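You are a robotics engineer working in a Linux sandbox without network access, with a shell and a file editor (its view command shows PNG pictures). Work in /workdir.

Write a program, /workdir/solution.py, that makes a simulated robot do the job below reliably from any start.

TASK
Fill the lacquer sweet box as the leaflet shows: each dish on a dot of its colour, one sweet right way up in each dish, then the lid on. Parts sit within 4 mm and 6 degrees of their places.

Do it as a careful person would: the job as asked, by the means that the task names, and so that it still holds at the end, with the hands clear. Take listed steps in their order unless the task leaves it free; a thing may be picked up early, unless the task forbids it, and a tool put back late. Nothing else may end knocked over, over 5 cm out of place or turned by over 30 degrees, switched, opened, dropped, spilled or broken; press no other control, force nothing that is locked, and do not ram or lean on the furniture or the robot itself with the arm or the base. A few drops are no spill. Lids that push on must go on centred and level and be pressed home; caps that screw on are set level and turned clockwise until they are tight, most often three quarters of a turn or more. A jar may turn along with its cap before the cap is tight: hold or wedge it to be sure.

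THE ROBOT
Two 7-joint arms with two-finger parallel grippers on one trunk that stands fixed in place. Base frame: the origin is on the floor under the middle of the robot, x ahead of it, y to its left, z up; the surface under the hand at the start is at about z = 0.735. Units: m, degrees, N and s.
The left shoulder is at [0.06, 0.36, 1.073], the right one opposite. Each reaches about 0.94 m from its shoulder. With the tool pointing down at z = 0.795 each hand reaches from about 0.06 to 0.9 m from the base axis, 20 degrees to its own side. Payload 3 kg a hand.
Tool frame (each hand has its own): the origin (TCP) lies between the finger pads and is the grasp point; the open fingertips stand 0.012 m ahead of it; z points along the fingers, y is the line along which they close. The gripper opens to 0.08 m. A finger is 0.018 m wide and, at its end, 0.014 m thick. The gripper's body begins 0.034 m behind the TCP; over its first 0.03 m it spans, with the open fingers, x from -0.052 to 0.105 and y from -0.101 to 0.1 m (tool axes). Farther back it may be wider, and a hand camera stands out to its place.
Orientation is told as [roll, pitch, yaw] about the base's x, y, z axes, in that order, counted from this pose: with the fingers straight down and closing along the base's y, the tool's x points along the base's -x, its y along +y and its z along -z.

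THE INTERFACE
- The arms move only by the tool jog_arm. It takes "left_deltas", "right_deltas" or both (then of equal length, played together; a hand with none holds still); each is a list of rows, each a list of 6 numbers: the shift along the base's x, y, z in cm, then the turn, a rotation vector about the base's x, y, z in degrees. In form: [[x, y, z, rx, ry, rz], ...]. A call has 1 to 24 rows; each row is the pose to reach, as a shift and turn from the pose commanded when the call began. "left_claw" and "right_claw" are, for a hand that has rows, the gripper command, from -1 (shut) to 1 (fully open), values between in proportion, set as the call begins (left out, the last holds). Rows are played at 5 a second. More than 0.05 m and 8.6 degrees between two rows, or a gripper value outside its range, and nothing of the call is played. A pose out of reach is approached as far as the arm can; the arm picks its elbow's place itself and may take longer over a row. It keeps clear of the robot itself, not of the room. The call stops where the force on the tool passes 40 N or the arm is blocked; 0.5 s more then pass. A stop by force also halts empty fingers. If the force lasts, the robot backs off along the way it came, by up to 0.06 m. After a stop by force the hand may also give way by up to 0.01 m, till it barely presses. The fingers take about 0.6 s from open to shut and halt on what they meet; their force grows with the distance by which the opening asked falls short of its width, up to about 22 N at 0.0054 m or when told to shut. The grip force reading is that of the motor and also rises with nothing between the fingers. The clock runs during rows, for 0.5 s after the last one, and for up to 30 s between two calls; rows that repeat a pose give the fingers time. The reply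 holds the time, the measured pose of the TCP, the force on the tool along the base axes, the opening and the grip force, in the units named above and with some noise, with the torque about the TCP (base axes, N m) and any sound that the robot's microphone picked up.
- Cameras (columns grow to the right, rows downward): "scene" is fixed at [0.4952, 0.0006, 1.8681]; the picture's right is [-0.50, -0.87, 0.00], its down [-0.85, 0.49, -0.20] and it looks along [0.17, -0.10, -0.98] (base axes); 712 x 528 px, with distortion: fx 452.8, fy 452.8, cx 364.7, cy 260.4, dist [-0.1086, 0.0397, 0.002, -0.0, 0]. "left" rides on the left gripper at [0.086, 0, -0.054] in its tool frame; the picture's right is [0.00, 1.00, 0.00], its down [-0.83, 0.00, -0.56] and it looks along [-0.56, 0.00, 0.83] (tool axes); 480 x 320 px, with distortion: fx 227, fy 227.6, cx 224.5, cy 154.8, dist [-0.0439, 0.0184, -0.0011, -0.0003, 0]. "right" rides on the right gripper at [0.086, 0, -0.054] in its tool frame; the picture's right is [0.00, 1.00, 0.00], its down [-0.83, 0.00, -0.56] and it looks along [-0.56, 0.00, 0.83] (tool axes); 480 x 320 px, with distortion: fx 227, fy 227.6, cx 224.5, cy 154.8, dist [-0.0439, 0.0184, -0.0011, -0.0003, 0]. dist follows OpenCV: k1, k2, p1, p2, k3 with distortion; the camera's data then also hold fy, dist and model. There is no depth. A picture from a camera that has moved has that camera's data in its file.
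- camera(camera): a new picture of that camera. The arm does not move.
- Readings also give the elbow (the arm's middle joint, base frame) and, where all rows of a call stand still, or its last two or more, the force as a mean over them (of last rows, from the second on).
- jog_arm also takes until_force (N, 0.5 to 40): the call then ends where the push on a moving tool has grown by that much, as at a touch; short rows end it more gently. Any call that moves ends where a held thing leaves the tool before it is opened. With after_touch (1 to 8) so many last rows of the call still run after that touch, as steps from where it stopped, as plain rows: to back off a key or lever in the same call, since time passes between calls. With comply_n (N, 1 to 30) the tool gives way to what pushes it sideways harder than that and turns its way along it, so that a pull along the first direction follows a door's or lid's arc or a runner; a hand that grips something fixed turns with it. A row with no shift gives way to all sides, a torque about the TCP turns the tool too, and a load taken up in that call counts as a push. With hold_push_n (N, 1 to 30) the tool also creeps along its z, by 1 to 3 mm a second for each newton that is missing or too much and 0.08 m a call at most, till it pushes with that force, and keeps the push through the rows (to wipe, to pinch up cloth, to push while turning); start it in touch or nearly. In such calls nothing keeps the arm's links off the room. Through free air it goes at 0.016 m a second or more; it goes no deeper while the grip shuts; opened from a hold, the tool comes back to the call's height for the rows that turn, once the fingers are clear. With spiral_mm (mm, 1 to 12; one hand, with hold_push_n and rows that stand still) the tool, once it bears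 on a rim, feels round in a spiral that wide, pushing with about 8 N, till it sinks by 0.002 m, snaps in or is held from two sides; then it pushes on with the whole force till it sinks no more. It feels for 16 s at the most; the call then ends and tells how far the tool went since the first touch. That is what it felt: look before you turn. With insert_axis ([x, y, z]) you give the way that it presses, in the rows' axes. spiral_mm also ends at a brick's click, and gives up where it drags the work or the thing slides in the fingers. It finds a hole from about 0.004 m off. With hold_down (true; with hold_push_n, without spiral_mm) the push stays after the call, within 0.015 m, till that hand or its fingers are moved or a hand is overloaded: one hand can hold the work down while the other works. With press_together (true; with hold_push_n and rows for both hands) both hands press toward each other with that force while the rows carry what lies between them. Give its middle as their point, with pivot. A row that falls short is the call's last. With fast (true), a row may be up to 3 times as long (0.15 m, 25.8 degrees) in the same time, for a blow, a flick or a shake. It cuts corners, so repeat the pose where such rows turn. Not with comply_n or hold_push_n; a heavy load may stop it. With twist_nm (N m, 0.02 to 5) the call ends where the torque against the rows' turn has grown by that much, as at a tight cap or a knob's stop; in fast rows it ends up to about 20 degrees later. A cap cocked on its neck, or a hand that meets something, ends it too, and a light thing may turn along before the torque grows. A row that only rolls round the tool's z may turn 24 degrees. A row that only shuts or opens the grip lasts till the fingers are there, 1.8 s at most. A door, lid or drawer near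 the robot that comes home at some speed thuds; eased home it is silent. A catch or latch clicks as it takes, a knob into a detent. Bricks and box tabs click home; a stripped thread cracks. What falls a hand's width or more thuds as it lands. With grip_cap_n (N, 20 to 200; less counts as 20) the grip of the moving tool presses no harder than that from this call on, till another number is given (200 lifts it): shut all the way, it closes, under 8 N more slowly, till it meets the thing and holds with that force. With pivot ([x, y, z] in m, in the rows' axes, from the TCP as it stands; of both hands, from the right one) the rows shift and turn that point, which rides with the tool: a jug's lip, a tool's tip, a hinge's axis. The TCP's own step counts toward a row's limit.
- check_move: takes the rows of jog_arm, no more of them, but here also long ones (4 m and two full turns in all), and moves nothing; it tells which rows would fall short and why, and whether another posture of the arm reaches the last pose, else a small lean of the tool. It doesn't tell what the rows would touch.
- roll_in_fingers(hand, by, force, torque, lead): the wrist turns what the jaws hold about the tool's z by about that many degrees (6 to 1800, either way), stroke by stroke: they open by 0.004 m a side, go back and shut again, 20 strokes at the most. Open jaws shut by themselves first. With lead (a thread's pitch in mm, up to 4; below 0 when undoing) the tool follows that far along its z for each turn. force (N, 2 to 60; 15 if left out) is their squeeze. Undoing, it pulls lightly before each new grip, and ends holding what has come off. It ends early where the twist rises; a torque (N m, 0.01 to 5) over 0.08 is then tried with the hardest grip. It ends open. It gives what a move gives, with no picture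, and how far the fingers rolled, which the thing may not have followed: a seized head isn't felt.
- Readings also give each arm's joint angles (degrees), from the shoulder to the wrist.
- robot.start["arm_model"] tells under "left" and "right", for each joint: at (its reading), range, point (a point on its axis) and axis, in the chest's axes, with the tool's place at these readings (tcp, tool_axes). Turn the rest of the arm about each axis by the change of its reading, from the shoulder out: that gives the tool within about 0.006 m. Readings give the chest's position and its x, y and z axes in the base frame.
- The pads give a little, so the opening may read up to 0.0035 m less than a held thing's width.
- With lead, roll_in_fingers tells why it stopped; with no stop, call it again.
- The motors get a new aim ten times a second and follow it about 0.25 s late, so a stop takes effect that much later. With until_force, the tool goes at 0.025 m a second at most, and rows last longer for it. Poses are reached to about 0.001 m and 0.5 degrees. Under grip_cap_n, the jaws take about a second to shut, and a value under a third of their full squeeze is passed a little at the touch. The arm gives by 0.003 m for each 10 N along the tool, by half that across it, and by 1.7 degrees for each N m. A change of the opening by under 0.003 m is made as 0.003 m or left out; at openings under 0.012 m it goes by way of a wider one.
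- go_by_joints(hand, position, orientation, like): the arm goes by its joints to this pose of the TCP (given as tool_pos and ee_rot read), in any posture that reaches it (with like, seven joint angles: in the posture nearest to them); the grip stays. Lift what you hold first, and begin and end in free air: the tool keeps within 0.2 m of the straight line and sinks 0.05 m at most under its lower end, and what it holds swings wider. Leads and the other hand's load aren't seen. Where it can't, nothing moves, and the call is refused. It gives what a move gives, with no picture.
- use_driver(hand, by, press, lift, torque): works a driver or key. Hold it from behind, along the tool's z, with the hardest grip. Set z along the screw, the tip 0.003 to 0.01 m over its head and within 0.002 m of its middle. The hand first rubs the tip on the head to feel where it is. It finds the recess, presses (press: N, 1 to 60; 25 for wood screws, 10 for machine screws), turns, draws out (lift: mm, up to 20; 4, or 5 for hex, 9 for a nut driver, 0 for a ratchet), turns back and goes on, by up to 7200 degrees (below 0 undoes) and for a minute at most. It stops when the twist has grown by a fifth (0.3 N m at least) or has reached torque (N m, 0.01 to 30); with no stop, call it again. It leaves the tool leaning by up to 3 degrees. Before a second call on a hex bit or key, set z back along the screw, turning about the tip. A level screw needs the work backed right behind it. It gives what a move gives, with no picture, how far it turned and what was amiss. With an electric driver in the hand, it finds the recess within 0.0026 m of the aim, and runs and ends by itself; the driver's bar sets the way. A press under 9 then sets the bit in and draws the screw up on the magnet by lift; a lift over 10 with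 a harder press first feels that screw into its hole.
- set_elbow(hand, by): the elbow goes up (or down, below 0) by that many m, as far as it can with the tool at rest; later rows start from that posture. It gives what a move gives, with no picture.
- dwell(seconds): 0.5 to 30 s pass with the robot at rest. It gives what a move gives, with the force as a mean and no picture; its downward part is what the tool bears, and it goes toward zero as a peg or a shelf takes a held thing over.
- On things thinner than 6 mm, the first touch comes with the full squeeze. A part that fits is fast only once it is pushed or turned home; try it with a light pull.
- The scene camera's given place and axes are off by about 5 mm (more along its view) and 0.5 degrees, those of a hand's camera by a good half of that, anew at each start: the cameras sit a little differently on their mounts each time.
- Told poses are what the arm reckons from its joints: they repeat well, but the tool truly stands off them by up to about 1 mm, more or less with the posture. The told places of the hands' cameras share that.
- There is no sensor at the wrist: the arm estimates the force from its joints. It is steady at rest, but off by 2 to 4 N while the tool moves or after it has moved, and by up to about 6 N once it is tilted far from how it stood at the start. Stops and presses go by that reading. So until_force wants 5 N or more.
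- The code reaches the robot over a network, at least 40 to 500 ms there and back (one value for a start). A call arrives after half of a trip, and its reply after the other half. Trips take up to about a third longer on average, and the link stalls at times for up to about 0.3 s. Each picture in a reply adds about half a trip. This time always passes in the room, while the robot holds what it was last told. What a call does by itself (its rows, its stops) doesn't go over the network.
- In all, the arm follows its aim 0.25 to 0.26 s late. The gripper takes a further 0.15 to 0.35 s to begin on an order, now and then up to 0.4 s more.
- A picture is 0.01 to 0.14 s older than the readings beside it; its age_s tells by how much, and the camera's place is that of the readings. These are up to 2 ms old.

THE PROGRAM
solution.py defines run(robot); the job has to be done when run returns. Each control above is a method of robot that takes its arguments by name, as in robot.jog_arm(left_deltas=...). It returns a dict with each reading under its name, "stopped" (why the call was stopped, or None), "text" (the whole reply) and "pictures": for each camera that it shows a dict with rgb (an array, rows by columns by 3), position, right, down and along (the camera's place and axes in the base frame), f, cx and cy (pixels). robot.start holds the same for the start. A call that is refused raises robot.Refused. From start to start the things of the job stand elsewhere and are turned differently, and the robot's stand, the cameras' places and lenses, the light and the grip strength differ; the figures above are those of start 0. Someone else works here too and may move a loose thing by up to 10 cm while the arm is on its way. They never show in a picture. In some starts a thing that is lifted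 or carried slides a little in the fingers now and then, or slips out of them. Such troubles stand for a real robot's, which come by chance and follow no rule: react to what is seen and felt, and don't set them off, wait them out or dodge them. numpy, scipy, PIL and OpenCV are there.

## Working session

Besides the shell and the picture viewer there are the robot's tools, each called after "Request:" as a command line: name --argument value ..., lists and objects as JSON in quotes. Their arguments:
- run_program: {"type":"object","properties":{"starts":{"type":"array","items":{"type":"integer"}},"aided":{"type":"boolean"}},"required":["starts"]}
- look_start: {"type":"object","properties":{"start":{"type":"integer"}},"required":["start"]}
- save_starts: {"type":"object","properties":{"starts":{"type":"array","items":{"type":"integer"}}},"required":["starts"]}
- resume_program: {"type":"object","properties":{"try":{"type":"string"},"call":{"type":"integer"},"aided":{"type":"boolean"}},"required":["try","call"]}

Start 0 reads:
clock: 0.0
left_tool_pos: [0.5732, 0.1956, 1.0888]
left_ee_rot: [0.0, 0.0, 0.0]
left_ft_force: [0.0, 0.0, 0.0]
left_ft_torque: [0.0, 0.0, 0.0]
left_opening: 0.08
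left_finger_force: 0.1
left_joint angles: [13.0, -2.3, 4.7, 118.6, 0.2, 63.7, 17.5]
left_elbow: [0.1259, 0.3379, 1.392]
right_tool_pos: [0.568, -0.2856, 1.0186]
right_ee_rot: [0.0, 0.0, 0.0]
right_ft_force: [0.0, 0.0, 0.0]
right_ft_torque: [0.0, 0.0, 0.0]
right_opening: 0.08
right_finger_force: 0.1
right_joint angles: [4.8, -2.3, 3.5, 129.5, 0.2, 52.8, 8.2]
right_elbow: [0.1289, -0.3491, 1.3919]
chest position: [-0.0001, 0.0, 1.073]
chest axes: [[1.0, -0.0002, 0.0], [0.0002, 1.0, 0.0], [0.0, 0.0, 1.0]]
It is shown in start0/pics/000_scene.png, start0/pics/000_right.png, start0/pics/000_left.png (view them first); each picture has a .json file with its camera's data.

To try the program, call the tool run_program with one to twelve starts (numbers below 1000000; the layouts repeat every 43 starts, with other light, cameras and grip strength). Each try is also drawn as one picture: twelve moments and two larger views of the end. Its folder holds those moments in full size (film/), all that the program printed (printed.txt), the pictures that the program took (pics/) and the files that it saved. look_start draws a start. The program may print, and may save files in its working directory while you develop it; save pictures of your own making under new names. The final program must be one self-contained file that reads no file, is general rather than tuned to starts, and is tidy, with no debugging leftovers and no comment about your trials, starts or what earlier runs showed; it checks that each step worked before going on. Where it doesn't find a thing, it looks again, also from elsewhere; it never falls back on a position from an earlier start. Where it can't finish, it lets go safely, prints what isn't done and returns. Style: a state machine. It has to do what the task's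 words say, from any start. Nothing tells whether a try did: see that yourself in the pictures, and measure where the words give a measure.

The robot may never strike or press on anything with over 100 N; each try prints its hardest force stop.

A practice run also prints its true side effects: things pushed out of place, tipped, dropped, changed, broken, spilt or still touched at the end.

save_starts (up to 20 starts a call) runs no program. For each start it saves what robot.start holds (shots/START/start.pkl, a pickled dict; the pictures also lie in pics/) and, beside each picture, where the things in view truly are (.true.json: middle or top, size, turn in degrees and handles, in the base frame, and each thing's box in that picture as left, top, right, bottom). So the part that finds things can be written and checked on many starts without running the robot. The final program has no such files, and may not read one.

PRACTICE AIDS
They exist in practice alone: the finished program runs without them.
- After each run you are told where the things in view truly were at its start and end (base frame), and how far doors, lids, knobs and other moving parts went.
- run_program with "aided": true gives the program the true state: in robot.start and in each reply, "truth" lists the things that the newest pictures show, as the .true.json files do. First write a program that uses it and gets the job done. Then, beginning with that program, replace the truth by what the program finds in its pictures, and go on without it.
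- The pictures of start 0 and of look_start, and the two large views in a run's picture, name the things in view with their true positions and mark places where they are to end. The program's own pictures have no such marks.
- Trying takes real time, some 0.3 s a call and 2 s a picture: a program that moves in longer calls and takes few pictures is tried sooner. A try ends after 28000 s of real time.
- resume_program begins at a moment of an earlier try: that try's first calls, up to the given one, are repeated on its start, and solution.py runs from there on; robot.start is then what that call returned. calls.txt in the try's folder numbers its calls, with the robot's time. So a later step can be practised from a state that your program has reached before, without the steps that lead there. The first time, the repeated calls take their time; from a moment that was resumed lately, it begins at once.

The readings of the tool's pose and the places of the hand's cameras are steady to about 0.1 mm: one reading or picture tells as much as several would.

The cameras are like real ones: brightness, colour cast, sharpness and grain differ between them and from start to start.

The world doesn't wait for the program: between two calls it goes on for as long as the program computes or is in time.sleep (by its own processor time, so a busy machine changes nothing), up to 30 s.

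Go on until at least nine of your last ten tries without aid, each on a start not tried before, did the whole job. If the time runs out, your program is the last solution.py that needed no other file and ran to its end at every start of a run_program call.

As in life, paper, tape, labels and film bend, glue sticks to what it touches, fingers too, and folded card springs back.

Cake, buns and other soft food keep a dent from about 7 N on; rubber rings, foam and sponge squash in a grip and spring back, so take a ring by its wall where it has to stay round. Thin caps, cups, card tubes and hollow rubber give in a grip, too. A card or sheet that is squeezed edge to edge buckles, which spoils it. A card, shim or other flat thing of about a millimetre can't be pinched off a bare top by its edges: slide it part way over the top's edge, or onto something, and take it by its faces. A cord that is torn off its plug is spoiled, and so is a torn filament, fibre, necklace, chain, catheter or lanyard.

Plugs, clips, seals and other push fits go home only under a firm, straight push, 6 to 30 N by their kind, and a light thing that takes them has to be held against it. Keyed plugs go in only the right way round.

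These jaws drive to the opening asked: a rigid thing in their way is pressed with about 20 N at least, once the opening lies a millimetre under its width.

```bash
cd /workdir; ls -laR . | head -50; cat start0/pics/*.json; nproc; python3 -c "import cv2, numpy, scipy; print(cv2.__version__, numpy.__version__, scipy.__version__)"; python3 --version
```

```text
.:
total 16
drwxr-xr-x  4 agent agent 4096 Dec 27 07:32 .
drwxr-xr-x 22 root  root  4096 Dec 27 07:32 ..
drwxr-xr-x  2 agent agent 4096 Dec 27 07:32 pics
drwxr-xr-x  3 agent agent 4096 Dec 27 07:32 start0

./pics:
total 8
drwxr-xr-x 2 agent agent 4096 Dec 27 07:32 .
drwxr-xr-x 4 agent agent 4096 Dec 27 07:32 ..

./start0:
total 12
drwxr-xr-x 3 agent agent 4096 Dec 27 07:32 .
drwxr-xr-x 4 agent agent 4096 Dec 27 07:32 ..
drwxr-xr-x 2 agent agent 4096 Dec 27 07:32 pics

./start0/pics:
total 1040
drwxr-xr-x 2 agent agent   4096 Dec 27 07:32 .
drwxr-xr-x 3 agent agent   4096 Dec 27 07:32 ..
-rw-r--r-- 1 agent agent    276 Jan  1  1970 000_left.json
-rw-r--r-- 1 agent agent 248623 Jan  1  1970 000_left.png
-rw-r--r-- 1 agent agent    276 Jan  1  1970 000_right.json
-rw-r--r-- 1 agent agent 228232 Jan  1  1970 000_right.png
-rw-r--r-- 1 agent agent    271 Jan  1  1970 000_scene.json
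-rw-r--r-- 1 agent agent 563330 Jan  1  1970 000_scene.png
{"position": [0.4874, 0.1953, 1.1432], "right": [0.0018, 1.0, 0.0006], "down": [0.8263, -0.0019, 0.5633], "along": [0.5633, -0.0004, -0.8263], "f": 227.0, "cx": 224.5, "cy": 154.8, "fy": 227.6, "dist": [-0.0439, 0.0184, -0.0011, -0.0003, 0], "model": "radial", "age_s": 0.039}{"position": [0.4825, -0.2848, 1.0734], "right": [0.0006, 1.0, 0.0007], "down": [0.8266, -0.0009, 0.5629], "along": [0.5629, 0.0002, -0.8266], "f": 227.0, "cx": 224.5, "cy": 154.8, "fy": 227.6, "dist": [-0.0439, 0.0184, -0.0011, -0.0003, 0], "model": "radial", "age_s": 0.036}{"position": [0.4952, 0.0006, 1.8681], "right": [-0.4954, -0.8687, 0.0], "down": [-0.8511, 0.4854, -0.2], "along": [0.1738, -0.0991, -0.9798], "f": 452.8, "cx": 364.7, "cy": 260.4, "fy": 452.8, "dist": [-0.1086, 0.0397, 0.002, -0.0, 0], "model": "radial", "age_s": 0.082}2
4.12.0 2.3.5 1.16.1
Python 3.13.15
```

View /workdir/start0/pics/000_scene.png

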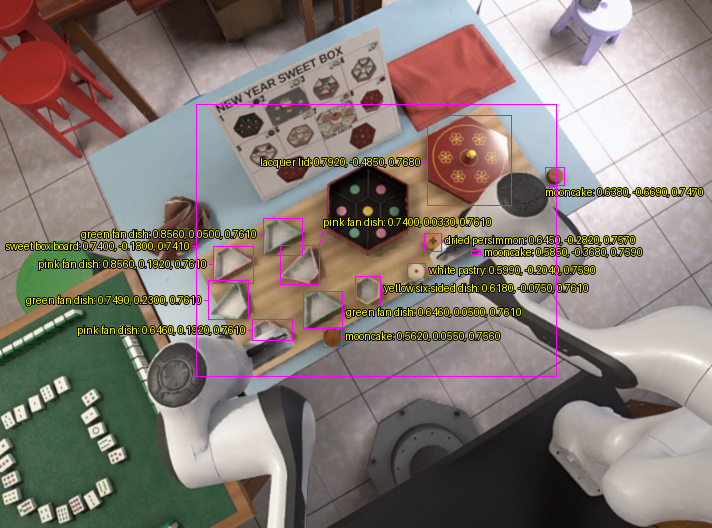

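View /workdir/start0/pics/000_left.png

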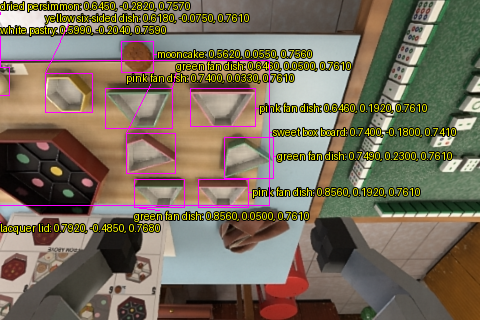

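View /workdir/start0/pics/000_right.png

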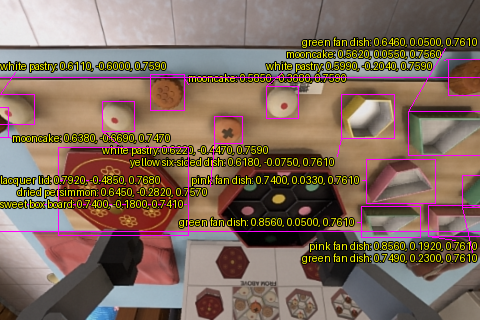

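Request:
save_starts --starts '[0,1,2,3,4,5,6,7,8,9,10,11,12,13,14,15,16,17,18,19]'

```text
shots/0: start.pkl, pics/000_scene.true.json, pics/000_right.true.json, pics/000_left.true.json
shots/1: start.pkl, pics/000_scene.true.json, pics/000_right.true.json, pics/000_left.true.json
shots/2: start.pkl, pics/000_scene.true.json, pics/000_right.true.json, pics/000_left.true.json
shots/3: start.pkl, pics/000_scene.true.json, pics/000_right.true.json, pics/000_left.true.json
shots/4: start.pkl, pics/000_scene.true.json, pics/000_right.true.json, pics/000_left.true.json
shots/5: start.pkl, pics/000_scene.true.json, pics/000_right.true.json, pics/000_left.true.json
shots/6: start.pkl, pics/000_scene.true.json, pics/000_right.true.json, pics/000_left.true.json
shots/7: start.pkl, pics/000_scene.true.json, pics/000_right.true.json, pics/000_left.true.json
shots/8: start.pkl, pics/000_scene.true.json, pics/000_right.true.json, pics/000_left.true.json
shots/9: start.pkl, pics/000_scene.true.json, pics/000_right.true.json, pics/000_left.true.json
shots/10: start.pkl, pics/000_scene.true.json, pics/000_right.true.json, pics/000_left.true.json
shots/11: start.pkl, pics/000_scene.true.json, pics/000_right.true.json, pics/000_left.true.json
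shots/12: start.pkl, pics/000_scene.true.json, pics/000_right.true.json, pics/000_left.true.json
shots/13: start.pkl, pics/000_scene.true.json, pics/000_right.true.json, pics/000_left.true.json
shots/14: start.pkl, pics/000_scene.true.json, pics/000_right.true.json, pics/000_left.true.json
shots/15: start.pkl, pics/000_scene.true.json, pics/000_right.true.json, pics/000_left.true.json
shots/16: start.pkl, pics/000_scene.true.json, pics/000_right.true.json, pics/000_left.true.json
shots/17: start.pkl, pics/000_scene.true.json, pics/000_right.true.json, pics/000_left.true.json
shots/18: start.pkl, pics/000_scene.true.json, pics/000_right.true.json, pics/000_left.true.json
shots/19: start.pkl, pics/000_scene.true.json, pics/000_right.true.json, pics/000_left.true.json
```

```bash
cd /workdir; ls -R shots/0; cat shots/0/pics/*scene*.true.json
```

```text
shots/0:
pics
start.pkl

shots/0/pics:
000_left.json
000_left.png
000_left.true.json
000_right.json
000_right.png
000_right.true.json
000_scene.json
000_scene.png
000_scene.true.json
{"time_s": 0.0, "things": [{"name": "pink fan dish", "centre": [0.856, 0.192, 0.761], "size": [0.11, 0.065, 0.028], "yaw": -90.0, "tilt": 0, "foot_top_z": [0.747, 0.775], "box": [213, 246, 253, 283]}, {"name": "mooncake", "centre": [0.585, -0.368, 0.759], "size": [0.042, 0.042, 0.024], "yaw": 12.0, "tilt": 0, "foot_top_z": [0.747, 0.771], "box": [471, 250, 480, 254]}, {"name": "green fan dish", "centre": [0.856, 0.05, 0.761], "size": [0.11, 0.065, 0.028], "yaw": -90.0, "tilt": 0, "foot_top_z": [0.747, 0.775], "box": [263, 218, 302, 255]}, {"name": "white pastry", "centre": [0.599, -0.204, 0.759], "size": [0.045, 0.045, 0.025], "yaw": 126.0, "tilt": 0, "foot_top_z": [0.747, 0.772], "box": [407, 263, 425, 281]}, {"name": "pink fan dish", "centre":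 [0.74, 0.033, 0.761], "size": [0.11, 0.065, 0.028], "yaw": 108.0, "tilt": 0, "foot_top_z": [0.747, 0.775], "box": [280, 245, 319, 284]}, {"name": "mooncake", "centre": [0.638, -0.669, 0.747], "size": [0.042, 0.042, 0.024], "yaw": -49.0, "tilt": 0, "foot_top_z": [0.735, 0.759], "box": [545, 167, 564, 185]}, {"name": "green fan dish", "centre": [0.749, 0.23, 0.761], "size": [0.11, 0.065, 0.028], "yaw": 113.0, "tilt": 0, "foot_top_z": [0.747, 0.775], "box": [208, 280, 248, 319]}, {"name": "white pastry", "centre": [0.622, -0.447, 0.759], "size": [0.045, 0.045, 0.025], "yaw": -90.0, "tilt": 0, "foot_top_z": [0.747, 0.772]}, {"name": "pink fan dish", "centre": [0.646, 0.192, 0.761], "size": [0.11, 0.065, 0.028], "yaw": -90.0, "tilt": 0, "foot_top_z": [0.747, 0.775], "box": [252, 319, 292, 340]}, {"name": "mooncake", "centre": [0.562, 0.055, 0.756], "size": [0.042, 0.042, 0.024], "yaw": -63.0, "tilt": 31, "foot_top_z": [0.731, 0.781], "box": [323, 327, 341, 347]}, {"name": "green fan dish", "centre": [0.646, 0.05, 0.761], "size": [0.11, 0.065, 0.028], "yaw": -90.0, "tilt": 0, "foot_top_z": [0.747, 0.775], "box": [303, 291, 342, 328]}, {"name": "white pastry", "centre": [0.611, -0.6, 0.759], "size": [0.045, 0.045, 0.025], "yaw": -13.0, "tilt": 0, "foot_top_z": [0.747, 0.772]}, {"name": "yellow six-sided dish", "centre": [0.618, -0.075, 0.761], "size": [0.071, 0.061, 0.028], "yaw": -90.0, "tilt": 0, "foot_top_z": [0.747, 0.775], "box": [355, 276, 380, 305]}, {"name": "dried persimmon", "centre": [0.645, -0.282, 0.757], "size": [0.044, 0.044, 0.021], "yaw": -124.0, "tilt": 0, "foot_top_z": [0.747, 0.768], "box": [424, 233, 441, 251]}, {"name": "lacquer lid", "centre": [0.792, -0.485, 0.768], "size": [0.253, 0.219, 0.043], "yaw": -90.0, "tilt": 0, "foot_top_z": [0.747, 0.79], "box":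 [427, 115, 511, 205]}, {"name": "sweet box board", "centre": [0.74, -0.18, 0.741], "size": [0.9, 0.34, 0.012], "yaw": -90.0, "tilt": 0, "foot_top_z": [0.735, 0.747], "box": [196, 104, 556, 376]}]}
```

```bash
cd /workdir; python3 -c "
import pickle
s=pickle.load(open('shots/0/start.pkl','rb'))
for k,v in s.items():
    if k=='pictures':
        for c,p in v.items(): print(c,{a:(b.shape if hasattr(b,'shape') and a=='rgb' else b) for a,b in p.items()})
    else: print(k,repr(v))
"
python3 -c "
import cv2
im=cv2.imread('shots/0/pics/000_scene.png')
cv2.imwrite('/tmp/a.png',cv2.resize(im[10:390,190:580],None,fx=3.5,fy=3.5,interpolation=cv2.INTER_CUBIC))
"
```

```text
stopped None
text 'clock: 0.0\nleft_tool_pos: [0.5732, 0.1956, 1.0888]\nleft_ee_rot: [0.0, 0.0, 0.0]\nleft_ft_force: [0.0, 0.0, 0.0]\nleft_ft_torque: [0.0, 0.0, 0.0]\nleft_opening: 0.08\nleft_finger_force: 0.1\nleft_joint angles: [13.0, -2.3, 4.7, 118.6, 0.2, 63.7, 17.5]\nleft_elbow: [0.1259, 0.3379, 1.392]\nright_tool_pos: [0.568, -0.2856, 1.0186]\nright_ee_rot: [0.0, 0.0, 0.0]\nright_ft_force: [0.0, 0.0, 0.0]\nright_ft_torque: [0.0, 0.0, 0.0]\nright_opening: 0.08\nright_finger_force: 0.1\nright_joint angles: [4.8, -2.3, 3.5, 129.5, 0.2, 52.8, 8.2]\nright_elbow: [0.1289, -0.3491, 1.3919]\nchest position: [-0.0001, 0.0, 1.073]\nchest axes: [[1.0, -0.0002, 0.0], [0.0002, 1.0, 0.0], [0.0, 0.0, 1.0]]'
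clock 0.0
left_tool_pos [0.5732, 0.1956, 1.0888]
left_ee_rot [0.0, 0.0, 0.0]
left_ft_force [0.0, 0.0, 0.0]
left_ft_torque [0.0, 0.0, 0.0]
left_opening 0.08
left_finger_force 0.1
left_joint angles [13.0, -2.3, 4.7, 118.6, 0.2, 63.7, 17.5]
left_elbow [0.1259, 0.3379, 1.392]
right_tool_pos [0.568, -0.2856, 1.0186]
right_ee_rot [0.0, 0.0, 0.0]
right_ft_force [0.0, 0.0, 0.0]
right_ft_torque [0.0, 0.0, 0.0]
right_opening 0.08
right_finger_force 0.1
right_joint angles [4.8, -2.3, 3.5, 129.5, 0.2, 52.8, 8.2]
right_elbow [0.1289, -0.3491, 1.3919]
chest position [-0.0001, 0.0, 1.073]
chest axes [[1.0, -0.0002, 0.0], [0.0002, 1.0, 0.0], [0.0, 0.0, 1.0]]
scene {'position': array([4.9520e-01, 6.0000e-04, 1.8681e+00]), 'right': array([-0.4954, -0.8687,  0.    ]), 'down': array([-0.8511,  0.4854, -0.2   ]), 'along': array([ 0.1738, -0.0991, -0.9798]), 'f': 452.8, 'cx': 364.7, 'cy': 260.4, 'fy': 452.8, 'dist': array([-0.1086,  0.0397,  0.002 , -0.    ,  0.    ]), 'model': 'radial', 'age_s': 0.082, 'rgb': (528, 712, 3)}
right {'position': array([ 0.4825, -0.2848,  1.0734]), 'right': array([6.e-04, 1.e+00, 7.e-04]), 'down': array([ 0.8266, -0.0009,  0.5629]), 'along': array([ 5.629e-01,  2.000e-04, -8.266e-01]), 'f': 227.0, 'cx': 224.5, 'cy': 154.8, 'fy': 227.6, 'dist': array([-0.0439,  0.0184, -0.0011, -0.0003,  0.    ]), 'model': 'radial', 'age_s': 0.036, 'rgb': (320, 480, 3)}
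left {'position': array([0.4874, 0.1953, 1.1432]), 'right': array([1.8e-03, 1.0e+00, 6.0e-04]), 'down': array([ 0.8263, -0.0019,  0.5633]), 'along': array([ 5.633e-01, -4.000e-04, -8.263e-01]), 'f': 227.0, 'cx': 224.5, 'cy': 154.8, 'fy': 227.6, 'dist': array([-0.0439,  0.0184, -0.0011, -0.0003,  0.    ]), 'model': 'radial', 'age_s': 0.039, 'rgb': (320, 480, 3)}
arm_model {'left': {'at': [12.95, -2.27, 4.73, 118.56, 0.21, 63.7, 17.55], 'range': [[-164.0, 164.0], [-99.0, 99.0], [-164.0, 164.0], [6.0, 174.0], [-164.0, 164.0], [-33.0, 179.0], [-209.0, 119.0]], 'point': [[0.06, 0.36, 0.0], [0.06, 0.36, 0.0], [0.0478, 0.3628, 0.3158], [0.1264, 0.3378, 0.319], [0.4893, 0.2224, 0.2228], [0.4893, 0.2224, 0.2228], [0.5731, 0.1958, 0.1158]], 'axis': [[0.0, 0.0, -1.0], [0.2242, 0.9746, 0.0], [0.0385, -0.0089, -0.9992], [0.3037, 0.9528, 0.0033], [-0.8546, 0.2709, 0.4431], [0.3021, 0.9533, -0.0001], [0.0001, 0.0001, 1.0]], 'slides': [False, False, False, False, False, False, False], 'tcp': [0.5731, 0.1958, 0.0158], 'tool_axes': [[-1.0, 0.0007, 0.0001], [0.0007, 1.0, -0.0001], [-0.0001, -0.0001, -1.0]]}, 'right': {'at': [4.84, -2.3, 3.48, 129.48, 0.17, 52.82, 8.19], 'range': [[-164.0, 164.0], [-99.0, 99.0], [-164.0, 164.0], [6.0, 174.0], [-164.0, 164.0], [-33.0, 179.0], [-209.0, 119.0]], 'point': [[0.06, -0.36, 0.0], [0.06, -0.36, 0.0], [0.0474, -0.3611, 0.3157], [0.129, -0.3491, 0.319], [0.481, -0.298, 0.1526], [0.481, -0.298, 0.1526], [0.5681, -0.2855, 0.0456]], 'axis': [[0.0, 0.0, 1.0], [-0.0844, 0.9964, 0.0], [-0.0399, -0.0034, 0.9992], [-0.1448, 0.9895, -0.0024], [0.7884, 0.1139, -0.6045], [-0.143, 0.9897, -0.0001], [-0.0001, -0.0001, -1.0]], 'slides': [False, False, False, False, False, False, False], 'tcp': [0.5681, -0.2855, -0.0544], 'tool_axes': [[-1.0, -0.0005, 0.0002], [-0.0005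, 1.0, -0.0001], [-0.0001, -0.0001, -1.0]]}}
```

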